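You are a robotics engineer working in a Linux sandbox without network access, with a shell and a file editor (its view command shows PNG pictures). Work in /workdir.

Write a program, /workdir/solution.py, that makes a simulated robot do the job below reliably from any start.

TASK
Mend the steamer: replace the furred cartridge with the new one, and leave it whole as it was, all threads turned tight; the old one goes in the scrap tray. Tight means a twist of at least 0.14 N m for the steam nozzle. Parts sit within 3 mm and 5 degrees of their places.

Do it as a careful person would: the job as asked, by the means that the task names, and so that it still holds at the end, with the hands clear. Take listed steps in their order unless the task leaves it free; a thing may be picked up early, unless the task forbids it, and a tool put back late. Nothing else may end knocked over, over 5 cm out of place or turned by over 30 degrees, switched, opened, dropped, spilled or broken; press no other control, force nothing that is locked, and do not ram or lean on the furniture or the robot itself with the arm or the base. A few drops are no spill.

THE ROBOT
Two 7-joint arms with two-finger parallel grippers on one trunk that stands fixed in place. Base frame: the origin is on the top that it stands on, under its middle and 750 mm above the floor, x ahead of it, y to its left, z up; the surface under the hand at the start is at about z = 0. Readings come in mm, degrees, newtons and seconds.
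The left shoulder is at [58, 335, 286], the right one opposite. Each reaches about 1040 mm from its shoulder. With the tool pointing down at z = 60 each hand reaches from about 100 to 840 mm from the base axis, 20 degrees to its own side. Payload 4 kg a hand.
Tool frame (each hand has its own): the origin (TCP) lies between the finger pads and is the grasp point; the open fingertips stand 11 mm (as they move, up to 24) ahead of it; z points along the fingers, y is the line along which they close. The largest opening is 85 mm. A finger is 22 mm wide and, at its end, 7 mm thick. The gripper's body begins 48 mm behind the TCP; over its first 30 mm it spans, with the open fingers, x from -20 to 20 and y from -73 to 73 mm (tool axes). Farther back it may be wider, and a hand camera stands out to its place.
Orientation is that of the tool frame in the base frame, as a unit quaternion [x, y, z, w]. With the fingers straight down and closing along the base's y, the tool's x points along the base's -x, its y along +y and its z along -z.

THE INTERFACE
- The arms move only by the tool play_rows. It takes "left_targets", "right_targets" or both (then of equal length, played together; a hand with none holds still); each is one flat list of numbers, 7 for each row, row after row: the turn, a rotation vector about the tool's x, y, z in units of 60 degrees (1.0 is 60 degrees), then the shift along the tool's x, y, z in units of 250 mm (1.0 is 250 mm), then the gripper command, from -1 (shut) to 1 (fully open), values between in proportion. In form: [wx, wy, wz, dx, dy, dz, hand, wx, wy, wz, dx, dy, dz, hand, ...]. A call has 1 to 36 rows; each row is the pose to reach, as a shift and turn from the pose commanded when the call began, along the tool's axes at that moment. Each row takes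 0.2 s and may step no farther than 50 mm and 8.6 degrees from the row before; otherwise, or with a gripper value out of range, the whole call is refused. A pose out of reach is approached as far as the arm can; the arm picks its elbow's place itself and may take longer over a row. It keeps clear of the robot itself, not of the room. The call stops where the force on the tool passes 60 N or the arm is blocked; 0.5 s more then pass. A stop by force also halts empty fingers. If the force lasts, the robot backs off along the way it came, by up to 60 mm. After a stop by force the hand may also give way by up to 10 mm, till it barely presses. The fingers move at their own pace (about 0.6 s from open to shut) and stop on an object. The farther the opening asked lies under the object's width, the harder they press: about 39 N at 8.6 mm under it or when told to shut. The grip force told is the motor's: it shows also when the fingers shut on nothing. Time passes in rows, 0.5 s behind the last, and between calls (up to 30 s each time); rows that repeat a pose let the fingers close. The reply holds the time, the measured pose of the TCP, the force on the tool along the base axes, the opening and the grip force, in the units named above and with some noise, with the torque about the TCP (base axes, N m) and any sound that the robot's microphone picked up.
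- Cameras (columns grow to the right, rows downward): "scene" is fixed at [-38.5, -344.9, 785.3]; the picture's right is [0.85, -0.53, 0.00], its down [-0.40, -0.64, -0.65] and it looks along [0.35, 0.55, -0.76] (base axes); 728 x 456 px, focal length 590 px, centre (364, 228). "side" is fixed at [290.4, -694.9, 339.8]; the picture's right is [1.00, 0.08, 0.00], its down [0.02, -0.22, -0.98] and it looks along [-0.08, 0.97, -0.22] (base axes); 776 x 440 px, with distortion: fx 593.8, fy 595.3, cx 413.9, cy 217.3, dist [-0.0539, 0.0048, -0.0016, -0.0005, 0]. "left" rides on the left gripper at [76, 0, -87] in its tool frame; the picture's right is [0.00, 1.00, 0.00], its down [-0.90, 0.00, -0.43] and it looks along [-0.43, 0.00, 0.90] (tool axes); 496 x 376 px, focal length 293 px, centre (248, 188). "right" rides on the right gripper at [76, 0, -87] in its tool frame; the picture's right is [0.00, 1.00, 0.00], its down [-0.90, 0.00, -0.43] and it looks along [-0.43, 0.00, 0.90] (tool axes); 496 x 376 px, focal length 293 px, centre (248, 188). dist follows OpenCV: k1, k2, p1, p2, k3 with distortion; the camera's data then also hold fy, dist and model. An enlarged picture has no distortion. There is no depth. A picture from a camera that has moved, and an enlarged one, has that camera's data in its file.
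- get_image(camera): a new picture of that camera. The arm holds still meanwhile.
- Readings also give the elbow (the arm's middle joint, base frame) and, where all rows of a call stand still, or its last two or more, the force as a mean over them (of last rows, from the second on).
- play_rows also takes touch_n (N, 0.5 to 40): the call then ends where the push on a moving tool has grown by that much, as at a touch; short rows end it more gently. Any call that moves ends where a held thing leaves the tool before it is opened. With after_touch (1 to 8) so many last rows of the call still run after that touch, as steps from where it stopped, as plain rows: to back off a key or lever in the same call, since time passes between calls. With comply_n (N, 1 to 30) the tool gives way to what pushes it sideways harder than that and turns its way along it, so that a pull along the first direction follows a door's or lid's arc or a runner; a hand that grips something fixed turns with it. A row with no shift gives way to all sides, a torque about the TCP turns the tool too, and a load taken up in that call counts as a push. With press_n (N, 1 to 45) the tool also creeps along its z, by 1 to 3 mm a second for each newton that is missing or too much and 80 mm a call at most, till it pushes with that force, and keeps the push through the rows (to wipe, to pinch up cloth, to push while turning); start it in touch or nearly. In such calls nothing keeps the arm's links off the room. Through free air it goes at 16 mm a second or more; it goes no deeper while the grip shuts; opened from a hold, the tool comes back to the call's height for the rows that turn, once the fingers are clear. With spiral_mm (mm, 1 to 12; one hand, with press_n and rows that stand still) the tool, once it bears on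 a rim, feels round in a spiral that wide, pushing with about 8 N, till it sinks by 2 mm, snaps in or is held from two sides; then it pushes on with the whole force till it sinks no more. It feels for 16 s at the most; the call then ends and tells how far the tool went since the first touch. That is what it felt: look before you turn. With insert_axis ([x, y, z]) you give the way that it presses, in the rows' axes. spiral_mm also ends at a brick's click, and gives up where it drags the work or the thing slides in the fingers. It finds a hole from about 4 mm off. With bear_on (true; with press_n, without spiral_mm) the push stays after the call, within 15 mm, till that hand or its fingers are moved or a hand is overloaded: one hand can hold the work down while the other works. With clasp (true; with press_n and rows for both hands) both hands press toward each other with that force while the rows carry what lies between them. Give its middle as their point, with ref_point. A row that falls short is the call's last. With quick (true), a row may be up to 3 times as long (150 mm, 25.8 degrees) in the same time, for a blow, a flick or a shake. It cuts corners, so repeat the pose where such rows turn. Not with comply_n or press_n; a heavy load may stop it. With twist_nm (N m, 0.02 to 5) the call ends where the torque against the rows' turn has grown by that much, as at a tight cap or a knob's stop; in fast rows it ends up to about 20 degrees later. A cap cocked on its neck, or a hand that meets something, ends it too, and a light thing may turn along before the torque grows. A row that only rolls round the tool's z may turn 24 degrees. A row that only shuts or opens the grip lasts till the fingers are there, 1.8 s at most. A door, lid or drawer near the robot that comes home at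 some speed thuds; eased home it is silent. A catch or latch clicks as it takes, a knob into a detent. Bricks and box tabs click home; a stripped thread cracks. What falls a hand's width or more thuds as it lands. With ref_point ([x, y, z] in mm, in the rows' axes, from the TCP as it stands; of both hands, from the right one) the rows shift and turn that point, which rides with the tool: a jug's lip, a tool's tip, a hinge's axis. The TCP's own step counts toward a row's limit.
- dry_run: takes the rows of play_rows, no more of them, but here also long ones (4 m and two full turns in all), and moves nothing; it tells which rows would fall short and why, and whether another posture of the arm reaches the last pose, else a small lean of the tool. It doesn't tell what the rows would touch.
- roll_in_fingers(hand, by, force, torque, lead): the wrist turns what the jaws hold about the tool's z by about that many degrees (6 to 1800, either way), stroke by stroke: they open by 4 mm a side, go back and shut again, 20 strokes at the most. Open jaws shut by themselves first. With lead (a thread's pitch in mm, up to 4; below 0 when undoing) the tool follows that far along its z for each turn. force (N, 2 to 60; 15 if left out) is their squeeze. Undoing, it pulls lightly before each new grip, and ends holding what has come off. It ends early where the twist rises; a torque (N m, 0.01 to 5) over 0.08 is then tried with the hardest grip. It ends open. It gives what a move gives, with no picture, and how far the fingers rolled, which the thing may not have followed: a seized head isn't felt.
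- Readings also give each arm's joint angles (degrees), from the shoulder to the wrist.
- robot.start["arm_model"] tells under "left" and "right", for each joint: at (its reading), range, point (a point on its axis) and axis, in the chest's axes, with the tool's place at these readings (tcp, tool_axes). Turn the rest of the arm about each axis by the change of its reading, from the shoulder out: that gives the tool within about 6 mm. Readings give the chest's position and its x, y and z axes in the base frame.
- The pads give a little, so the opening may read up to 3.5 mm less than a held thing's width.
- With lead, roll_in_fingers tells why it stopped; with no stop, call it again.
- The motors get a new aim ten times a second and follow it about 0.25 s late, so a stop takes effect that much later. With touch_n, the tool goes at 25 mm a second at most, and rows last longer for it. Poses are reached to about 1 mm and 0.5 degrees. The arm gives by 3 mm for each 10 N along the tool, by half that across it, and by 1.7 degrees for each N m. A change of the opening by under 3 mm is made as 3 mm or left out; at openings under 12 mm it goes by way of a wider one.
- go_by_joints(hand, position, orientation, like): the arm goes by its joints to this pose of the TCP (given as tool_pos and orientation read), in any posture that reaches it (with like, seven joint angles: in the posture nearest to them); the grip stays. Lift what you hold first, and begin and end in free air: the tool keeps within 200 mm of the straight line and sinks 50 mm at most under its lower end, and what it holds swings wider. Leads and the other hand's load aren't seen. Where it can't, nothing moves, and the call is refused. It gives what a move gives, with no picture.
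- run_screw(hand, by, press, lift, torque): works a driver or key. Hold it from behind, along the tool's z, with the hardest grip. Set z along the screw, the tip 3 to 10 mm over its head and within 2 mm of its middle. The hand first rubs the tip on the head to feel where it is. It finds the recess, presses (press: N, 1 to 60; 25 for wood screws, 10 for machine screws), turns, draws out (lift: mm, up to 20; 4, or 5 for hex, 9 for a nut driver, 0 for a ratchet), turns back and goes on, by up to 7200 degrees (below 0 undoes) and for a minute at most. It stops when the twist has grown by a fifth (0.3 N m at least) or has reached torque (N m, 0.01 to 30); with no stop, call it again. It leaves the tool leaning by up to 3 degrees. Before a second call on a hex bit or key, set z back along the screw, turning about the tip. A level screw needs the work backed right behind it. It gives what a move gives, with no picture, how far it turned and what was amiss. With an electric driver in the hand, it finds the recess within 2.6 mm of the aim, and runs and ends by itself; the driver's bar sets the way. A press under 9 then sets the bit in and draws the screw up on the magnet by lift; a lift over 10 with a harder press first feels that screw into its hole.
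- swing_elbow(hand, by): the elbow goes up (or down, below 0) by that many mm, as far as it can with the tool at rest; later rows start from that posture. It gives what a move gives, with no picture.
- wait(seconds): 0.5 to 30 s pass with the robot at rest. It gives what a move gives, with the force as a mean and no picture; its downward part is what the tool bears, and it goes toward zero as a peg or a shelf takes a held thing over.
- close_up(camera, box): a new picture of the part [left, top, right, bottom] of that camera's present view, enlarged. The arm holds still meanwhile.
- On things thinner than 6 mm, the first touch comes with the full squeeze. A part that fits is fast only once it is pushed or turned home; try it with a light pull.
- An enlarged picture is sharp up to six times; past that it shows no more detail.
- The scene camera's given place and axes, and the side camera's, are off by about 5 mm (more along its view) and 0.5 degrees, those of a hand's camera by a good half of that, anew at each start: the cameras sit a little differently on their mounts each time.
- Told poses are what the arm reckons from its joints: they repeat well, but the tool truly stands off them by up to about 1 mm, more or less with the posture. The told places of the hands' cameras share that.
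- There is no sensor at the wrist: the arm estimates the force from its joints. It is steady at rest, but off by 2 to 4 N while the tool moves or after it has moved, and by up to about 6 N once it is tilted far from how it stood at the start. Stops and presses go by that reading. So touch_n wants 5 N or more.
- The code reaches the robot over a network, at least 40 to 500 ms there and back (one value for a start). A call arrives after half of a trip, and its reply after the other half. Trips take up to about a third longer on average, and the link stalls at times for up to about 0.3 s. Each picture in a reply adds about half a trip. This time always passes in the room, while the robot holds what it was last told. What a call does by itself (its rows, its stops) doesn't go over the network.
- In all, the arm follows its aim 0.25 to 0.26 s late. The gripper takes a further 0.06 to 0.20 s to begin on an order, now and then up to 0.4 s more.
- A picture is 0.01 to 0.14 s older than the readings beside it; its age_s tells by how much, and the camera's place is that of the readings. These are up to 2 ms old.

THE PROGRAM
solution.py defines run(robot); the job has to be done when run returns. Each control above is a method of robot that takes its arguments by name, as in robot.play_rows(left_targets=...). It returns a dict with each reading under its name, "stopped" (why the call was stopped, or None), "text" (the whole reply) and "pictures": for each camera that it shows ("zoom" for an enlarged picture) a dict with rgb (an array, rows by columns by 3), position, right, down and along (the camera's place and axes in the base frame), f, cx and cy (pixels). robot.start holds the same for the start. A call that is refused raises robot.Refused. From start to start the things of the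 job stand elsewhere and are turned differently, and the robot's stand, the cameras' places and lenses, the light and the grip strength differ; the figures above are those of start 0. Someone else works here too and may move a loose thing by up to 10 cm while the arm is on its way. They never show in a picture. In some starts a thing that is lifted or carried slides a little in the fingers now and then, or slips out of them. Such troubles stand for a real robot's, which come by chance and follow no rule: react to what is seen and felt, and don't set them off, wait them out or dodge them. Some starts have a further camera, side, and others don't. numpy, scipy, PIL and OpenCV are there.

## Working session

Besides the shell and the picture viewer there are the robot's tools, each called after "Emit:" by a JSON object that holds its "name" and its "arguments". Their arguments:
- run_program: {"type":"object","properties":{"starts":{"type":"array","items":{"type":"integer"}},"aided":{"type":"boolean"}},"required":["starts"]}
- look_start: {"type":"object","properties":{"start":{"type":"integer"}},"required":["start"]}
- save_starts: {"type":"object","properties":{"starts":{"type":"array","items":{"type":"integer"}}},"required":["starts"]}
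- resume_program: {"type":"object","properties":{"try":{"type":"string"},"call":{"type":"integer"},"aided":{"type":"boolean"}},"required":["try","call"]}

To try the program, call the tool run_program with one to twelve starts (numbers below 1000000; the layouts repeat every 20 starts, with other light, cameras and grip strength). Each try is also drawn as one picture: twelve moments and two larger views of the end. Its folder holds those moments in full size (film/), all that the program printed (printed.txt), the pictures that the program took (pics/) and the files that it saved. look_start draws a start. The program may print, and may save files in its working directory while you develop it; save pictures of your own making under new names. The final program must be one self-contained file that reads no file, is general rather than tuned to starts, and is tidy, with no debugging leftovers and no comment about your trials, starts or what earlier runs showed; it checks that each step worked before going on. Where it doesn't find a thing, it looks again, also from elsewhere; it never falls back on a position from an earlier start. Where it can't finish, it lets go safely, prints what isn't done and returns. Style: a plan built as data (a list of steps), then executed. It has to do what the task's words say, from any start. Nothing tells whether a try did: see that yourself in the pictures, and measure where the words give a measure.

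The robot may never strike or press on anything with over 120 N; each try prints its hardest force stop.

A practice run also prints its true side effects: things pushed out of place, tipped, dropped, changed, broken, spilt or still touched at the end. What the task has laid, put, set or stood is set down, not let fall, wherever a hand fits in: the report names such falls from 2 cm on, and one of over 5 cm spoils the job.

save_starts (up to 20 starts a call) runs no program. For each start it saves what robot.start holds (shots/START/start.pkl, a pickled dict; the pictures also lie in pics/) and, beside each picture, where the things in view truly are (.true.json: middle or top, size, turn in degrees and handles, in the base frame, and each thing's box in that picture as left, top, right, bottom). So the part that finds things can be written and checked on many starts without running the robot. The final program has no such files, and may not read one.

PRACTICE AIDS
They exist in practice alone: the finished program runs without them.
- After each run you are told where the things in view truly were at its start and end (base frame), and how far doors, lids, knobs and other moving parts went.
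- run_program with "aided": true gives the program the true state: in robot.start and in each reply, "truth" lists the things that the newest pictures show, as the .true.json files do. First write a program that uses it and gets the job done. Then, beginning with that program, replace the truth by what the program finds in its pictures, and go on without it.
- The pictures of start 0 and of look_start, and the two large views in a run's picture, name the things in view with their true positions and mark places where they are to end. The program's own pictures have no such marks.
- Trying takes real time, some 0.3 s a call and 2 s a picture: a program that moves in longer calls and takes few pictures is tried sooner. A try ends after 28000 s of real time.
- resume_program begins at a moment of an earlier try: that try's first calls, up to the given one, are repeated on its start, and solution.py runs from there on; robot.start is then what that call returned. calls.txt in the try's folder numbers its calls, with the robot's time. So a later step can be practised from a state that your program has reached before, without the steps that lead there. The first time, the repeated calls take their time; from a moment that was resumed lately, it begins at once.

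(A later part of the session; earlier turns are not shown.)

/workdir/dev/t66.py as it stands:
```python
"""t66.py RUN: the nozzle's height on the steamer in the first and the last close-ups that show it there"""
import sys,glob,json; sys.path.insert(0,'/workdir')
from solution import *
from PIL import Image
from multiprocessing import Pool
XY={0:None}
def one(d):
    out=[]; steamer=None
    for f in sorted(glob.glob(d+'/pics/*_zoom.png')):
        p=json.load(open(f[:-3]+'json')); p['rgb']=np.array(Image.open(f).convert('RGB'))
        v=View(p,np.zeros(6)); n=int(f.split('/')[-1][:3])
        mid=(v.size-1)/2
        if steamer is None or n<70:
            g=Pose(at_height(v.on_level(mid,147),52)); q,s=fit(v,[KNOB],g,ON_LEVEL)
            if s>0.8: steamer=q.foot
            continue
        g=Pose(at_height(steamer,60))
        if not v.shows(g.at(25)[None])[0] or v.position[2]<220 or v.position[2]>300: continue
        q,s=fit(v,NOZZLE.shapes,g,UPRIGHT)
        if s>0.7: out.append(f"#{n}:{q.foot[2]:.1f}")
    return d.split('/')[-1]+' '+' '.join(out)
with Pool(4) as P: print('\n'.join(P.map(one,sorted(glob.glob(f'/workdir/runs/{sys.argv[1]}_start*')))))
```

Emit:
{"name": "run_program", "arguments": {"starts": [10606,10505,12000,12101,12202,12303,12404,12505,12606,12707,12808,12909]}}

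```text
start 10606: the program ran to its end; ended at 555 s after 346 calls; force stops 0; side effects: none; picture: runs/063_start10606/film.png
truly, at the start (base frame, mm): cap steamer middle [226.0, 10.0, 36.0], turned -102.0 degrees; new cartridge middle [252.0, 169.0, 17.0], turned -124.0 degrees; steam dome middle [226.0, 10.0, 105.0], turned -102.0 degrees; scrap tray top [358.0, 285.0, 4.0], turned -73.0 degrees; cap steamer leaflet middle [570.0, -23.0, 133.0], turned -94.0 degrees; scrap tray middle [358.0, 285.0, 15.0], turned -73.0 degrees; box lid middle [263.0, 508.0, 100.0], turned -88.0 degrees; baseball cap middle [294.0, 505.0, 74.0], its own corners [[165.0, 584.0, 38.0], [165.0, 441.0, 27.0], [373.0, 430.0, 60.0], [370.0, 566.0, 82.0]], 71% lying open; storage box middle [263.0, 508.0, 50.0], turned -88.0 degrees; spray bottle trigger middle [587.0, -451.0, 225.0], turned to -0.0 degrees (shut 0.0, open 20.0); baseball cap middle [272.0, 514.0, 49.0], its own corners [[123.0, 580.0, 15.0], [133.0, 430.0, 13.0], [343.0, 438.0, 15.0], [400.0, 607.0, 62.0]], 68% lying open
truly, at the end (base frame, mm): cap steamer middle [226.0, 9.0, 36.0], turned -102.0 degrees; new cartridge middle [227.0, 9.0, 62.0], turned 179.0 degrees; steam dome middle [226.0, 9.0, 105.0], turned -102.0 degrees; furred cartridge middle [359.0, 284.0, 39.0], turned -87.0 degrees; scrap tray top [358.0, 285.0, 4.0], turned -73.0 degrees; box lid middle [263.0, 508.0, 100.0], turned -88.0 degrees; lid of the empty box middle [495.0, -665.0, 100.0], turned -92.0 degrees; baseball cap middle [294.0, 505.0, 74.0], its own corners [[165.0, 584.0, 38.0], [165.0, 441.0, 27.0], [373.0, 430.0, 60.0], [370.0, 566.0, 82.0]], 71% lying open; spray bottle trigger middle [587.0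, -451.0, 225.0], turned to -0.0 degrees (shut 0.0, open 20.0); storage box middle [263.0, 508.0, 50.0], turned -88.0 degrees; lint roller roll middle [222.0, -607.0, 26.0], turned to 0.0 degrees (shut 0.0, open 360.0); baseball cap middle [272.0, 514.0, 49.0], its own corners [[123.0, 580.0, 15.0], [133.0, 430.0, 13.0], [343.0, 438.0, 15.0], [400.0, 607.0, 62.0]], 68% lying open; lint roller middle [215.0, -658.0, 26.0], turned 82.0 degrees; empty storage box middle [495.0, -665.0, 50.0], turned -92.0 degrees; sponge middle [390.0, -485.0, 16.0]; cap brush middle [209.0, -428.0, 16.0], turned -62.0 degrees
truly, parts that move: spray bottle trigger turns from 0 (shut) to 20 (open) degrees: -0 at the start, -0 to -0 on the way, -0 at the end; lint roller roll turns from 0 (shut) to 360 (open) degrees: 0 at the start, 0 to 0 on the way, 0 at the end
The steamer is mended.

start 10505: the program ran to its end; ended at 491 s after 327 calls; force stops 0; side effects: none; picture: runs/063_start10505/film.png
truly, at the start (base frame, mm): cap steamer middle [275.0, -15.0, 36.0], turned -49.0 degrees; new cartridge middle [226.0, 261.0, 43.0], turned -95.0 degrees; steam dome middle [275.0, -15.0, 105.0], turned -49.0 degrees; scrap tray top [356.0, 299.0, 4.0], turned -73.0 degrees; cap steamer leaflet middle [542.0, 64.0, 133.0], turned -90.0 degrees; scrap tray middle [356.0, 299.0, 15.0], turned -73.0 degrees; spray bottle trigger middle [587.0, -401.0, 225.0], turned to -0.0 degrees (shut 0.0, open 20.0); cartridge board middle [189.0, 237.0, 12.0], turned -100.0 degrees; box lid middle [263.0, 558.0, 100.0], turned -88.0 degrees; spray bottle middle [600.0, -435.0, 135.0], turned -70.0 degrees; baseball cap middle [294.0, 555.0, 74.0], its own corners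 [[165.0, 634.0, 38.0], [165.0, 491.0, 27.0], [373.0, 480.0, 60.0], [370.0, 616.0, 82.0]], 71% lying open
truly, at the end (base frame, mm): cap steamer middle [275.0, -15.0, 36.0], turned -49.0 degrees; new cartridge middle [276.0, -14.0, 62.0], turned -114.0 degrees; steam dome middle [275.0, -15.0, 105.0], turned -49.0 degrees; furred cartridge middle [357.0, 299.0, 39.0], turned -22.0 degrees; scrap tray top [356.0, 299.0, 4.0], turned -73.0 degrees; box lid middle [263.0, 558.0, 100.0], turned -88.0 degrees; lid of the empty box middle [495.0, -615.0, 100.0], turned -92.0 degrees; baseball cap middle [294.0, 555.0, 74.0], its own corners [[165.0, 634.0, 38.0], [165.0, 491.0, 27.0], [373.0, 480.0, 60.0], [370.0, 616.0, 82.0]], 71% lying open; storage box middle [263.0, 558.0, 50.0], turned -88.0 degrees; baseball cap middle [272.0, 564.0, 49.0], its own corners [[123.0, 630.0, 15.0], [133.0, 480.0, 13.0], [343.0, 488.0, 15.0], [400.0, 657.0, 62.0]], 68% lying open; spray bottle trigger middle [587.0, -401.0, 225.0], turned to -0.0 degrees (shut 0.0, open 20.0); lint roller middle [215.0, -608.0, 26.0], turned 82.0 degrees; lint roller roll middle [222.0, -557.0, 26.0], turned to 0.0 degrees (shut 0.0, open 360.0); empty storage box middle [495.0, -615.0, 50.0], turned -92.0 degrees; sponge middle [390.0, -435.0, 16.0]; spray bottle middle [600.0, -435.0, 135.0], turned -70.0 degrees
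truly, parts that move: spray bottle trigger turns from 0 (shut) to 20 (open) degrees: -0 at the start, -0 to -0 on the way, -0 at the end; lint roller roll turns from 0 (shut) to 360 (open) degrees: 0 at the start, 0 to 0 on the way, 0 at the end
The steamer is mended.

start 12000: the program ran to its end; ended at 521 s after 312 calls; force stops 0; side effects: none; picture: runs/063_start12000/film.png
truly, at the start (base frame, mm): cap steamer middle [276.0, -85.0, 36.0], turned -104.0 degrees; new cartridge middle [242.0, 186.0, 43.0], turned -163.0 degrees; steam dome middle [276.0, -85.0, 105.0], turned -104.0 degrees; scrap tray top [364.0, 285.0, 4.0], turned -85.0 degrees; spray bottle trigger middle [587.0, -451.0, 225.0], turned to -0.0 degrees (shut 0.0, open 20.0); cap steamer leaflet middle [553.0, 41.0, 133.0], turned -94.0 degrees; spray bottle middle [600.0, -485.0, 135.0], turned -70.0 degrees; scrap tray middle [364.0, 285.0, 15.0], turned -85.0 degrees; sponge middle [390.0, -485.0, 16.0]; cartridge board middle [204.0, 167.0, 12.0], turned -118.0 degrees; cap brush middle [209.0, -428.0, 16.0], turned -62.0 degrees
truly, at the end (base frame, mm): cap steamer middle [277.0, -85.0, 36.0], turned -104.0 degrees; new cartridge middle [277.0, -84.0, 62.0], turned 175.0 degrees; steam dome middle [277.0, -85.0, 105.0], turned -104.0 degrees; furred cartridge middle [364.0, 286.0, 39.0], turned -74.0 degrees; scrap tray top [364.0, 285.0, 4.0], turned -85.0 degrees; box lid middle [263.0, 508.0, 100.0], turned -88.0 degrees; lid of the empty box middle [495.0, -665.0, 100.0], turned -92.0 degrees; baseball cap middle [294.0, 505.0, 74.0], its own corners [[165.0, 584.0, 38.0], [165.0, 441.0, 27.0], [373.0, 430.0, 60.0], [370.0, 566.0, 82.0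]], 71% lying open; spray bottle trigger middle [587.0, -451.0, 225.0], turned to -0.0 degrees (shut 0.0, open 20.0); storage box middle [263.0, 508.0, 50.0], turned -88.0 degrees; lint roller roll middle [222.0, -607.0, 26.0], turned to 0.0 degrees (shut 0.0, open 360.0); baseball cap middle [272.0, 514.0, 49.0], its own corners [[123.0, 580.0, 15.0], [133.0, 430.0, 13.0], [343.0, 438.0, 15.0], [400.0, 607.0, 62.0]], 68% lying open; lint roller middle [215.0, -658.0, 26.0], turned 82.0 degrees; baseball cap middle [269.0, 514.0, 46.0], its own corners [[133.0, 586.0, 6.0], [139.0, 432.0, 6.0], [347.0, 453.0, 14.0], [348.0, 589.0, 16.0]], 70% lying open; empty storage box middle [495.0, -665.0, 50.0], turned -92.0 degrees; sponge middle [390.0, -485.0, 16.0]
truly, parts that move: spray bottle trigger turns from 0 (shut) to 20 (open) degrees: -0 at the start, -0 to -0 on the way, -0 at the end; lint roller roll turns from 0 (shut) to 360 (open) degrees: 0 at the start, 0 to 0 on the way, 0 at the end
The steamer is mended.

start 12101: the program ran to its end; ended at 648 s after 347 calls; force stops 0; side effects: none; picture: runs/063_start12101/film.png
truly, at the start (base frame, mm): cap steamer middle [196.0, -19.0, 36.0], turned -120.0 degrees; new cartridge middle [116.0, 237.0, 17.0], turned -85.0 degrees; steam dome middle [196.0, -19.0, 105.0], turned -120.0 degrees; scrap tray top [315.0, 299.0, 4.0], turned -94.0 degrees; box lid middle [263.0, 508.0, 100.0], turned -88.0 degrees; cap steamer leaflet middle [558.0, 91.0, 133.0], turned -90.0 degrees; baseball cap middle [294.0, 505.0, 74.0], its own corners [[165.0, 584.0, 38.0], [165.0, 441.0, 27.0], [373.0, 430.0, 60.0], [370.0, 566.0, 82.0]], 71% lying open; storage box middle [263.0, 508.0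, 50.0], turned -88.0 degrees; scrap tray middle [315.0, 299.0, 15.0], turned -94.0 degrees; baseball cap middle [272.0, 514.0, 49.0], its own corners [[123.0, 580.0, 15.0], [133.0, 430.0, 13.0], [343.0, 438.0, 15.0], [400.0, 607.0, 62.0]], 68% lying open; baseball cap middle [269.0, 514.0, 46.0], its own corners [[133.0, 586.0, 6.0], [139.0, 432.0, 6.0], [347.0, 453.0, 14.0], [348.0, 589.0, 16.0]], 70% lying open; cartridge board middle [225.0, 176.0, 12.0], turned -83.0 degrees
truly, at the end (base frame, mm): cap steamer middle [196.0, -18.0, 36.0], turned -120.0 degrees; new cartridge middle [197.0, -19.0, 62.0], turned -5.0 degrees; steam dome middle [196.0, -18.0, 105.0], turned -120.0 degrees; furred cartridge middle [317.0, 299.0, 39.0], turned -120.0 degrees; scrap tray top [315.0, 299.0, 4.0], turned -94.0 degrees; box lid middle [263.0, 508.0, 100.0], turned -88.0 degrees; lid of the empty box middle [495.0, -665.0, 100.0], turned -92.0 degrees; baseball cap middle [294.0, 505.0, 74.0], its own corners [[165.0, 584.0, 38.0], [165.0, 441.0, 27.0], [373.0, 430.0, 60.0], [370.0, 566.0, 82.0]], 71% lying open; spray bottle trigger middle [587.0, -451.0, 225.0], turned to -0.0 degrees (shut 0.0, open 20.0); storage box middle [263.0, 508.0, 50.0], turned -88.0 degrees; lint roller roll middle [222.0, -607.0, 26.0], turned to 0.0 degrees (shut 0.0, open 360.0); baseball cap middle [272.0, 514.0, 49.0], its own corners [[123.0, 580.0, 15.0], [133.0, 430.0, 13.0], [343.0, 438.0, 15.0], [400.0, 607.0, 62.0]], 68% lying open; lint roller middle [215.0, -658.0, 26.0], turned 82.0 degrees; baseball cap middle [269.0, 514.0, 46.0], its own corners [[133.0, 586.0, 6.0], [139.0, 432.0, 6.0], [347.0, 453.0, 14.0], [348.0, 589.0, 16.0]], 70% lying open; empty storage box middle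 [495.0, -665.0, 50.0], turned -92.0 degrees; sponge middle [390.0, -485.0, 16.0]
truly, parts that move: spray bottle trigger turns from 0 (shut) to 20 (open) degrees: -0 at the start, -0 to -0 on the way, -0 at the end; lint roller roll turns from 0 (shut) to 360 (open) degrees: 0 at the start, 0 to 0 on the way, 0 at the end
The steamer is mended.

start 12202: the program ran to its end; ended at 481 s after 311 calls; force stops 0; side effects: none; picture: runs/063_start12202/film.png
truly, at the start (base frame, mm): cap steamer middle [261.0, -8.0, 36.0], turned -38.0 degrees; new cartridge middle [243.0, 222.0, 43.0], turned -104.0 degrees; steam dome middle [261.0, -8.0, 105.0], turned -38.0 degrees; scrap tray top [360.0, 241.0, 4.0], turned -88.0 degrees; cap steamer leaflet middle [562.0, 100.0, 133.0], turned -87.0 degrees; scrap tray middle [360.0, 241.0, 15.0], turned -88.0 degrees; box lid middle [263.0, 508.0, 100.0], turned -88.0 degrees; baseball cap middle [294.0, 505.0, 74.0], its own corners [[165.0, 584.0, 38.0], [165.0, 441.0, 27.0], [373.0, 430.0, 60.0], [370.0, 566.0, 82.0]], 71% lying open; storage box middle [263.0, 508.0, 50.0], turned -88.0 degrees; baseball cap middle [272.0, 514.0, 49.0], its own corners [[123.0, 580.0, 15.0], [133.0, 430.0, 13.0], [343.0, 438.0, 15.0], [400.0, 607.0, 62.0]], 68% lying open; baseball cap middle [269.0, 514.0, 46.0], its own corners [[133.0, 586.0, 6.0], [139.0, 432.0, 6.0], [347.0, 453.0, 14.0], [348.0, 589.0, 16.0]], 70% lying open; cartridge board middle [243.0, 222.0, 12.0], turned -104.0 degrees; spray bottle trigger middle [587.0, -451.0, 225.0], turned to -0.0 degrees (shut 0.0, open 20.0)
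truly, at the end (base frame, mm): cap steamer middle [261.0, -8.0, 36.0], turned -38.0 degrees; new cartridge middle [261.0, -7.0, 62.0], turned -117.0 degrees; steam dome middle [261.0, -8.0, 105.0], turned -38.0 degrees; furred cartridge middle [360.0, 241.0, 39.0], turned -94.0 degrees; scrap tray top [360.0, 241.0, 4.0], turned -88.0 degrees; box lid middle [263.0, 508.0, 100.0], turned -88.0 degrees; lid of the empty box middle [495.0, -665.0, 100.0], turned -92.0 degrees; baseball cap middle [294.0, 505.0, 74.0], its own corners [[165.0, 584.0, 38.0], [165.0, 441.0, 27.0], [373.0, 430.0, 60.0], [370.0, 566.0, 82.0]], 71% lying open; spray bottle trigger middle [587.0, -451.0, 225.0], turned to -0.0 degrees (shut 0.0, open 20.0); storage box middle [263.0, 508.0, 50.0], turned -88.0 degrees; lint roller roll middle [222.0, -607.0, 26.0], turned to 0.0 degrees (shut 0.0, open 360.0); baseball cap middle [272.0, 514.0, 49.0], its own corners [[123.0, 580.0, 15.0], [133.0, 430.0, 13.0], [343.0, 438.0, 15.0], [400.0, 607.0, 62.0]], 68% lying open; lint roller middle [215.0, -658.0, 26.0], turned 82.0 degrees; baseball cap middle [269.0, 514.0, 46.0], its own corners [[133.0, 586.0, 6.0], [139.0, 432.0, 6.0], [347.0, 453.0, 14.0], [348.0, 589.0, 16.0]], 70% lying open; empty storage box middle [495.0, -665.0, 50.0], turned -92.0 degrees; sponge middle [390.0, -485.0, 16.0]
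truly, parts that move: spray bottle trigger turns from 0 (shut) to 20 (open) degrees: -0 at the start, -0 to -0 on the way, -0 at the end; lint roller roll turns from 0 (shut) to 360 (open) degrees: 0 at the start, 0 to 0 on the way, 0 at the end
The steamer is mended.

start 12303: the program ran to its end; ended at 551 s after 339 calls; force stops 0; side effects: none; picture: runs/063_start12303/film.png
truly, at the start (base frame, mm): cap steamer middle [257.0, -61.0, 36.0], turned -94.0 degrees; new cartridge middle [294.0, 150.0, 17.0], turned 85.0 degrees; steam dome middle [257.0, -61.0, 105.0], turned -94.0 degrees; scrap tray top [367.0, 302.0, 4.0], turned -78.0 degrees; spray bottle trigger middle [587.0, -451.0, 225.0], turned to -0.0 degrees (shut 0.0, open 20.0); cap steamer leaflet middle [567.0, 41.0, 133.0], turned -93.0 degrees; scrap tray middle [367.0, 302.0, 15.0], turned -78.0 degrees; cartridge board middle [197.0, 181.0, 12.0], turned -97.0 degrees; box lid middle [263.0, 508.0, 100.0], turned -88.0 degrees; baseball cap middle [294.0, 505.0, 74.0], its own corners [[165.0, 584.0, 38.0], [165.0, 441.0, 27.0], [373.0, 430.0, 60.0], [370.0, 566.0, 82.0]], 71% lying open; spray bottle middle [600.0, -485.0, 135.0], turned -70.0 degrees
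truly, at the end (base frame, mm): cap steamer middle [256.0, -59.0, 36.0], turned -95.0 degrees; new cartridge middle [257.0, -58.0, 62.0], turned 170.0 degrees; steam dome middle [256.0, -59.0, 105.0], turned -95.0 degrees; furred cartridge middle [366.0, 304.0, 39.0], turned -97.0 degrees; scrap tray top [367.0, 302.0, 4.0], turned -78.0 degrees; box lid middle [263.0, 508.0, 100.0], turned -88.0 degrees; lid of the empty box middle [495.0, -665.0, 100.0], turned -92.0 degrees; baseball cap middle [294.0, 505.0, 74.0], its own corners [[165.0, 584.0, 38.0], [165.0, 441.0, 27.0], [373.0, 430.0, 60.0], [370.0, 566.0, 82.0]], 71% lying open; spray bottle trigger middle [587.0, -451.0, 225.0], turned to -0.0 degrees (shut 0.0, open 20.0); storage box middle [263.0, 508.0, 50.0], turned -88.0 degrees; lint roller roll middle [222.0, -607.0, 26.0], turned to 0.0 degrees (shut 0.0, open 360.0); baseball cap middle [272.0, 514.0, 49.0], its own corners [[123.0, 580.0, 15.0], [133.0, 430.0, 13.0], [343.0, 438.0, 15.0], [400.0, 607.0, 62.0]], 68% lying open; lint roller middle [215.0, -658.0, 26.0], turned 82.0 degrees; empty storage box middle [495.0, -665.0, 50.0], turned -92.0 degrees; sponge middle [390.0, -485.0, 16.0]; cap brush middle [209.0, -428.0, 16.0], turned -62.0 degrees
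truly, parts that move: spray bottle trigger turns from 0 (shut) to 20 (open) degrees: -0 at the start, -0 to -0 on the way, -0 at the end; lint roller roll turns from 0 (shut) to 360 (open) degrees: 0 at the start, 0 to 0 on the way, 0 at the end
The steamer is mended.

start 12404: the program ran to its end; ended at 519 s after 316 calls; force stops 0; side effects: none; picture: runs/063_start12404/film.png
truly, at the start (base frame, mm): cap steamer middle [313.0, -14.0, 36.0], turned -54.0 degrees; new cartridge middle [256.0, 244.0, 43.0], turned 20.0 degrees; steam dome middle [313.0, -14.0, 105.0], turned -54.0 degrees; scrap tray top [368.0, 268.0, 4.0], turned -85.0 degrees; cap steamer leaflet middle [569.0, 14.0, 133.0], turned -88.0 degrees; scrap tray middle [368.0, 268.0, 15.0], turned -85.0 degrees; box lid middle [263.0, 508.0, 100.0], turned -88.0 degrees; cartridge board middle [224.0, 216.0, 12.0], turned -93.0 degrees; baseball cap middle [294.0, 505.0, 74.0], its own corners [[165.0, 584.0, 38.0], [165.0, 441.0, 27.0], [373.0, 430.0, 60.0], [370.0, 566.0, 82.0]], 71% lying open; spray bottle trigger middle [587.0, -451.0, 225.0], turned to -0.0 degrees (shut 0.0, open 20.0); storage box middle [263.0, 508.0, 50.0], turned -88.0 degrees; baseball cap middle [272.0, 514.0, 49.0], its own corners [[123.0, 580.0, 15.0], [133.0, 430.0, 13.0], [343.0, 438.0, 15.0], [400.0, 607.0, 62.0]], 68% lying open
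truly, at the end (base frame, mm): cap steamer middle [313.0, -14.0, 36.0], turned -54.0 degrees; new cartridge middle [314.0, -13.0, 62.0], turned 1.0 degrees; steam dome middle [313.0, -14.0, 105.0], turned -54.0 degrees; furred cartridge middle [369.0, 268.0, 39.0], turned -43.0 degrees; scrap tray top [368.0, 268.0, 4.0], turned -85.0 degrees; box lid middle [263.0, 508.0, 100.0], turned -88.0 degrees; lid of the empty box middle [495.0, -665.0, 100.0], turned -92.0 degrees; spray bottle trigger middle [587.0, -451.0, 225.0], turned to -0.0 degrees (shut 0.0, open 20.0); baseball cap middle [294.0, 505.0, 74.0], its own corners [[165.0, 584.0, 38.0], [165.0, 441.0, 27.0], [373.0, 430.0, 60.0], [370.0, 566.0, 82.0]], 71% lying open; storage box middle [263.0, 508.0, 50.0], turned -88.0 degrees; lint roller roll middle [222.0, -607.0, 26.0], turned to 0.0 degrees (shut 0.0, open 360.0); baseball cap middle [272.0, 514.0, 49.0], its own corners [[123.0, 580.0, 15.0], [133.0, 430.0, 13.0], [343.0, 438.0, 15.0], [400.0, 607.0, 62.0]], 68% lying open; lint roller middle [215.0, -658.0, 26.0], turned 82.0 degrees; empty storage box middle [495.0, -665.0, 50.0], turned -92.0 degrees; sponge middle [390.0, -485.0, 16.0]; cap brush middle [209.0, -428.0, 16.0], turned -62.0 degrees
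truly, parts that move: spray bottle trigger turns from 0 (shut) to 20 (open) degrees: -0 at the start, -0 to -0 on the way, -0 at the end; lint roller roll turns from 0 (shut) to 360 (open) degrees: 0 at the start, 0 to 0 on the way, 0 at the end
The steamer is mended.

start 12505: the program ran to its end; ended at 513 s after 334 calls; force stops 0; side effects: none; picture: runs/063_start12505/film.png
truly, at the start (base frame, mm): cap steamer middle [275.0, -15.0, 36.0], turned -49.0 degrees; new cartridge middle [226.0, 261.0, 43.0], turned -95.0 degrees; steam dome middle [275.0, -15.0, 105.0], turned -49.0 degrees; scrap tray top [356.0, 299.0, 4.0], turned -73.0 degrees; cap steamer leaflet middle [542.0, 64.0, 133.0], turned -90.0 degrees; scrap tray middle [356.0, 299.0, 15.0], turned -73.0 degrees; box lid middle [263.0, 558.0, 100.0], turned -88.0 degrees; cartridge board middle [189.0, 237.0, 12.0], turned -100.0 degrees; spray bottle trigger middle [587.0, -401.0, 225.0], turned to -0.0 degrees (shut 0.0, open 20.0); baseball cap middle [294.0, 555.0, 74.0], its own corners [[165.0, 634.0, 38.0], [165.0, 491.0, 27.0], [373.0, 480.0, 60.0], [370.0, 616.0, 82.0]], 71% lying open; storage box middle [263.0, 558.0, 50.0], turned -88.0 degrees
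truly, at the end (base frame, mm): cap steamer middle [275.0, -15.0, 36.0], turned -49.0 degrees; new cartridge middle [276.0, -14.0, 62.0], turned -114.0 degrees; steam dome middle [275.0, -15.0, 105.0], turned -49.0 degrees; furred cartridge middle [357.0, 299.0, 39.0], turned -26.0 degrees; scrap tray top [356.0, 299.0, 4.0], turned -73.0 degrees; box lid middle [263.0, 558.0, 100.0], turned -88.0 degrees; lid of the empty box middle [495.0, -615.0, 100.0], turned -92.0 degrees; baseball cap middle [294.0, 555.0, 74.0], its own corners [[165.0, 634.0, 38.0], [165.0, 491.0, 27.0], [373.0, 480.0, 60.0], [370.0, 616.0, 82.0]], 71% lying open; storage box middle [263.0, 558.0, 50.0], turned -88.0 degrees; baseball cap middle [272.0, 564.0, 49.0], its own corners [[123.0, 630.0, 15.0], [133.0, 480.0, 13.0], [343.0, 488.0, 15.0], [400.0, 657.0, 62.0]], 68% lying open; spray bottle trigger middle [587.0, -401.0, 225.0], turned to -0.0 degrees (shut 0.0, open 20.0); lint roller middle [215.0, -608.0, 26.0], turned 82.0 degrees; lint roller roll middle [222.0, -557.0, 26.0], turned to 0.0 degrees (shut 0.0, open 360.0); empty storage box middle [495.0, -615.0, 50.0], turned -92.0 degrees; sponge middle [390.0, -435.0, 16.0]; spray bottle middle [600.0, -435.0, 135.0], turned -70.0 degrees
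truly, parts that move: spray bottle trigger turns from 0 (shut) to 20 (open) degrees: -0 at the start, -0 to -0 on the way, -0 at the end; lint roller roll turns from 0 (shut) to 360 (open) degrees: 0 at the start, 0 to 0 on the way, 0 at the end
The steamer is mended.

start 12606: the program ran to its end; ended at 552 s after 367 calls; force stops 0; side effects: none; picture: runs/063_start12606/film.png
truly, at the start (base frame, mm): cap steamer middle [226.0, 10.0, 36.0], turned -102.0 degrees; new cartridge middle [252.0, 169.0, 17.0], turned -124.0 degrees; steam dome middle [226.0, 10.0, 105.0], turned -102.0 degrees; scrap tray top [358.0, 285.0, 4.0], turned -73.0 degrees; cap steamer leaflet middle [570.0, -23.0, 133.0], turned -94.0 degrees; box lid middle [263.0, 508.0, 100.0], turned -88.0 degrees; scrap tray middle [358.0, 285.0, 15.0], turned -73.0 degrees; baseball cap middle [294.0, 505.0, 74.0], its own corners [[165.0, 584.0, 38.0], [165.0, 441.0, 27.0], [373.0, 430.0, 60.0], [370.0, 566.0, 82.0]], 71% lying open; storage box middle [263.0, 508.0, 50.0], turned -88.0 degrees; baseball cap middle [272.0, 514.0, 49.0], its own corners [[123.0, 580.0, 15.0], [133.0, 430.0, 13.0], [343.0, 438.0, 15.0], [400.0, 607.0, 62.0]], 68% lying open
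truly, at the end (base frame, mm): cap steamer middle [226.0, 10.0, 36.0], turned -102.0 degrees; new cartridge middle [227.0, 9.0, 62.0], turned 179.0 degrees; steam dome middle [226.0, 10.0, 105.0], turned -102.0 degrees; furred cartridge middle [359.0, 285.0, 39.0], turned -106.0 degrees; scrap tray top [358.0, 285.0, 4.0], turned -73.0 degrees; box lid middle [263.0, 508.0, 100.0], turned -88.0 degrees; lid of the empty box middle [495.0, -665.0, 100.0], turned -92.0 degrees; baseball cap middle [294.0, 505.0, 74.0], its own corners [[165.0, 584.0, 38.0], [165.0, 441.0, 27.0], [373.0, 430.0, 60.0], [370.0, 566.0, 82.0]], 71% lying open; storage box middle [263.0, 508.0, 50.0], turned -88.0 degrees; lint roller roll middle [222.0, -607.0, 26.0], turned to 0.0 degrees (shut 0.0, open 360.0); baseball cap middle [272.0, 514.0, 49.0], its own corners [[123.0, 580.0, 15.0], [133.0, 430.0, 13.0], [343.0, 438.0, 15.0], [400.0, 607.0, 62.0]], 68% lying open; lint roller middle [215.0, -658.0, 26.0], turned 82.0 degrees; empty storage box middle [495.0, -665.0, 50.0], turned -92.0 degrees; sponge middle [390.0, -485.0, 16.0]; cap brush middle [209.0, -428.0, 16.0], turned -62.0 degrees; spray bottle middle [600.0, -485.0, 135.0], turned -70.0 degrees
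truly, parts that move: lint roller roll turns from 0 (shut) to 360 (open) degrees: 0 at the start, 0 to 0 on the way, 0 at the end
press the dome on: the dome has slipped out of the fingers
The steamer is mended.

start 12707: the program ran to its end; ended at 511 s after 311 calls; force stops 0; side effects: none; picture: runs/063_start12707/film.png
truly, at the start (base frame, mm): cap steamer middle [295.0, -56.0, 36.0], turned -73.0 degrees; new cartridge middle [192.0, 238.0, 43.0], turned 153.0 degrees; steam dome middle [295.0, -56.0, 105.0], turned -73.0 degrees; scrap tray top [377.0, 274.0, 4.0], turned -96.0 degrees; cap steamer leaflet middle [558.0, -30.0, 133.0], turned -96.0 degrees; scrap tray middle [377.0, 274.0, 15.0], turned -96.0 degrees; cartridge board middle [231.0, 222.0, 12.0], turned -64.0 degrees; box lid middle [263.0, 508.0, 100.0], turned -88.0 degrees; baseball cap middle [294.0, 505.0, 74.0], its own corners [[165.0, 584.0, 38.0], [165.0, 441.0, 27.0], [373.0, 430.0, 60.0], [370.0, 566.0, 82.0]], 71% lying open; storage box middle [263.0, 508.0, 50.0], turned -88.0 degrees; baseball cap middle [272.0, 514.0, 49.0], its own corners [[123.0, 580.0, 15.0], [133.0, 430.0, 13.0], [343.0, 438.0, 15.0], [400.0, 607.0, 62.0]], 68% lying open; baseball cap middle [269.0, 514.0, 46.0], its own corners [[133.0, 586.0, 6.0], [139.0, 432.0, 6.0], [347.0, 453.0, 14.0], [348.0, 589.0, 16.0]], 70% lying open; spray bottle middle [600.0, -485.0, 135.0], turned -70.0 degrees
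truly, at the end (base frame, mm): cap steamer middle [295.0, -56.0, 36.0], turned -73.0 degrees; new cartridge middle [296.0, -55.0, 62.0], turned 127.0 degrees; steam dome middle [295.0, -56.0, 105.0], turned -73.0 degrees; furred cartridge middle [369.0, 262.0, 39.0], turned -60.0 degrees; scrap tray top [377.0, 274.0, 4.0], turned -96.0 degrees; box lid middle [263.0, 508.0, 100.0], turned -88.0 degrees; lid of the empty box middle [495.0, -665.0, 100.0], turned -92.0 degrees; baseball cap middle [294.0, 505.0, 74.0], its own corners [[165.0, 584.0, 38.0], [165.0, 441.0, 27.0], [373.0, 430.0, 60.0], [370.0, 566.0, 82.0]], 71% lying open; storage box middle [263.0, 508.0, 50.0], turned -88.0 degrees; lint roller roll middle [222.0, -607.0, 26.0], turned to 0.0 degrees (shut 0.0, open 360.0); baseball cap middle [272.0, 514.0, 49.0], its own corners [[123.0, 580.0, 15.0], [133.0, 430.0, 13.0], [343.0, 438.0, 15.0], [400.0, 607.0, 62.0]], 68% lying open; lint roller middle [215.0, -658.0, 26.0], turned 82.0 degrees; baseball cap middle [269.0, 514.0, 46.0], its own corners [[133.0, 586.0, 6.0], [139.0, 432.0, 6.0], [347.0, 453.0, 14.0], [348.0, 589.0, 16.0]], 70% lying open; empty storage box middle [495.0, -665.0, 50.0], turned -92.0 degrees; sponge middle [390.0, -485.0, 16.0]; cap brush middle [209.0, -428.0, 16.0], turned -62.0 degrees
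truly, parts that move: lint roller roll turns from 0 (shut) to 360 (open) degrees: 0 at the start, 0 to 0 on the way, 0 at the end
The steamer is mended.

start 12808: the program ran to its end; ended at 597 s after 344 calls; force stops 0; side effects: none; picture: runs/063_start12808/film.png
truly, at the start (base frame, mm): cap steamer middle [248.0, -69.0, 36.0], turned -127.0 degrees; new cartridge middle [299.0, 211.0, 33.0], turned -58.0 degrees; steam dome middle [248.0, -69.0, 105.0], turned -127.0 degrees; scrap tray top [370.0, 256.0, 4.0], turned -85.0 degrees; cap steamer leaflet middle [542.0, 85.0, 133.0], turned -91.0 degrees; scrap tray middle [370.0, 256.0, 15.0], turned -85.0 degrees; spray bottle trigger middle [587.0, -451.0, 225.0], turned to -0.0 degrees (shut 0.0, open 20.0); cartridge board middle [225.0, 198.0, 12.0], turned -92.0 degrees; spray bottle middle [600.0, -485.0, 135.0], turned -70.0 degrees; box lid middle [263.0, 508.0, 100.0], turned -88.0 degrees
truly, at the end (base frame, mm): cap steamer middle [248.0, -69.0, 36.0], turned -127.0 degrees; new cartridge middle [248.0, -70.0, 62.0], turned -114.0 degrees; steam dome middle [248.0, -69.0, 105.0], turned -127.0 degrees; furred cartridge middle [355.0, 257.0, 39.0], turned -150.0 degrees; scrap tray top [370.0, 256.0, 4.0], turned -85.0 degrees; box lid middle [263.0, 508.0, 100.0], turned -88.0 degrees; lid of the empty box middle [495.0, -665.0, 100.0], turned -92.0 degrees; baseball cap middle [294.0, 505.0, 74.0], its own corners [[165.0, 584.0, 38.0], [165.0, 441.0, 27.0], [373.0, 430.0, 60.0], [370.0, 566.0, 82.0]], 71% lying open; spray bottle trigger middle [587.0, -451.0, 225.0], turned to -0.0 degrees (shut 0.0, open 20.0); storage box middle [263.0, 508.0,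 50.0], turned -88.0 degrees; lint roller roll middle [222.0, -607.0, 26.0], turned to 0.0 degrees (shut 0.0, open 360.0); baseball cap middle [272.0, 514.0, 49.0], its own corners [[123.0, 580.0, 15.0], [133.0, 430.0, 13.0], [343.0, 438.0, 15.0], [400.0, 607.0, 62.0]], 68% lying open; lint roller middle [215.0, -658.0, 26.0], turned 82.0 degrees; empty storage box middle [495.0, -665.0, 50.0], turned -92.0 degrees; sponge middle [390.0, -485.0, 16.0]; cap brush middle [209.0, -428.0, 16.0], turned -62.0 degrees
truly, parts that move: spray bottle trigger turns from 0 (shut) to 20 (open) degrees: -0 at the start, -0 to -0 on the way, -0 at the end; lint roller roll turns from 0 (shut) to 360 (open) degrees: 0 at the start, 0 to 0 on the way, 0 at the end
set the dome aside: the dome has slipped out of the fingers
The steamer is mended.

start 12909: the program ran to its end; ended at 581 s after 323 calls; force stops 0; side effects: none; picture: runs/063_start12909/film.png
truly, at the start (base frame, mm): cap steamer middle [230.0, 21.0, 36.0], turned -131.0 degrees; new cartridge middle [184.0, 339.0, 43.0], turned 114.0 degrees; steam dome middle [230.0, 21.0, 105.0], turned -131.0 degrees; scrap tray top [356.0, 359.0, 4.0], turned -84.0 degrees; cap steamer leaflet middle [571.0, 150.0, 133.0], turned -86.0 degrees; scrap tray middle [356.0, 359.0, 15.0], turned -84.0 degrees; box lid middle [263.0, 608.0, 100.0], turned -88.0 degrees; baseball cap middle [294.0, 605.0, 74.0], its own corners [[165.0, 684.0, 38.0], [165.0, 541.0, 27.0], [373.0, 530.0, 60.0], [370.0, 666.0, 82.0]], 71% lying open; storage box middle [263.0, 608.0, 50.0], turned -88.0 degrees; cartridge board middle [225.0, 320.0, 12.0], turned -76.0 degrees; baseball cap middle [272.0, 614.0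, 49.0], its own corners [[123.0, 680.0, 15.0], [133.0, 530.0, 13.0], [343.0, 538.0, 15.0], [400.0, 707.0, 62.0]], 68% lying open; baseball cap middle [269.0, 614.0, 46.0], its own corners [[133.0, 686.0, 6.0], [139.0, 532.0, 6.0], [347.0, 553.0, 14.0], [348.0, 689.0, 16.0]], 70% lying open; spray bottle trigger middle [587.0, -351.0, 225.0], turned to -0.0 degrees (shut 0.0, open 20.0)
truly, at the end (base frame, mm): cap steamer middle [230.0, 21.0, 36.0], turned -131.0 degrees; new cartridge middle [230.0, 22.0, 62.0], turned 145.0 degrees; steam dome middle [230.0, 21.0, 105.0], turned -131.0 degrees; furred cartridge middle [357.0, 357.0, 39.0], turned 7.0 degrees; scrap tray top [356.0, 359.0, 4.0], turned -84.0 degrees; box lid middle [263.0, 608.0, 100.0], turned -88.0 degrees; baseball cap middle [294.0, 605.0, 74.0], its own corners [[165.0, 684.0, 38.0], [165.0, 541.0, 27.0], [373.0, 530.0, 60.0], [370.0, 666.0, 82.0]], 71% lying open; lid of the empty box middle [495.0, -565.0, 100.0], turned -92.0 degrees; storage box middle [263.0, 608.0, 50.0], turned -88.0 degrees; baseball cap middle [272.0, 614.0, 49.0], its own corners [[123.0, 680.0, 15.0], [133.0, 530.0, 13.0], [343.0, 538.0, 15.0], [400.0, 707.0, 62.0]], 68% lying open; baseball cap middle [269.0, 614.0, 46.0], its own corners [[133.0, 686.0, 6.0], [139.0, 532.0, 6.0], [347.0, 553.0, 14.0], [348.0, 689.0, 16.0]], 70% lying open; lint roller middle [215.0, -558.0, 26.0], turned 82.0 degrees; empty storage box middle [495.0, -565.0, 50.0], turned -92.0 degrees; lint roller roll middle [222.0, -507.0, 26.0], turned to 0.0 degrees (shut 0.0, open 360.0); spray bottle trigger middle [587.0, -351.0, 225.0], turned to -0.0 degrees (shut 0.0, open 20.0); sponge middle [390.0, -385.0, 16.0]
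truly, parts that move: spray bottle trigger turns from 0 (shut) to 20 (open) degrees: -0 at the start, -0 to -0 on the way, -0 at the end; lint roller roll turns from 0 (shut) to 360 (open) degrees: 0 at the start, 0 to 0 on the way, 0 at the end
The steamer is mended.
```

```bash
cd /workdir && mkdir -p dev/bak063 && cp dev/p1_geometry.py dev/p2_view.py dev/p3_find.py dev/p4_arm.py dev/p5_job.py dev/bak063/ && cp solution.py /tmp/solution_clean_063.py && cp solution.py dev/bak063/solution_clean.py && python3 dev/t66.py 063
```

```text
063_start10505 #93:57.1 #97:56.7 #255:64.6 #258:64.6 #323:57.4
063_start10606 #95:61.2 #99:60.0 #276:69.4 #279:69.8 #350:61.5
063_start12000 #87:57.2 #90:56.9 #239:65.0 #242:64.3 #308:56.5
063_start12101 #100:66.0 #104:66.0 #274:63.0 #277:62.9 #349:55.4
063_start12202 #94:59.3 #98:59.5 #245:67.0 #248:66.3 #312:58.9
063_start12303 #92:66.0 #95:65.5 #272:72.9 #275:73.8 #341:65.7
063_start12404 #91:57.6 #95:58.0 #244:65.2 #247:65.8 #319:58.0
063_start12505 #92:63.1 #96:63.2 #256:70.8 #260:70.8 #333:62.8
063_start12606 #95:65.5 #99:65.3 #276:64.7 #279:65.0 #358:57.2
063_start12707 #92:55.6 #95:55.5 #245:62.9 #248:63.0 #313:55.7
063_start12808 #112:66.3 #115:66.3 #281:64.3 #284:63.6 #349:56.0
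063_start12909 #96:60.7 #100:60.5 #258:68.5 #261:68.2 #326:60.2
```

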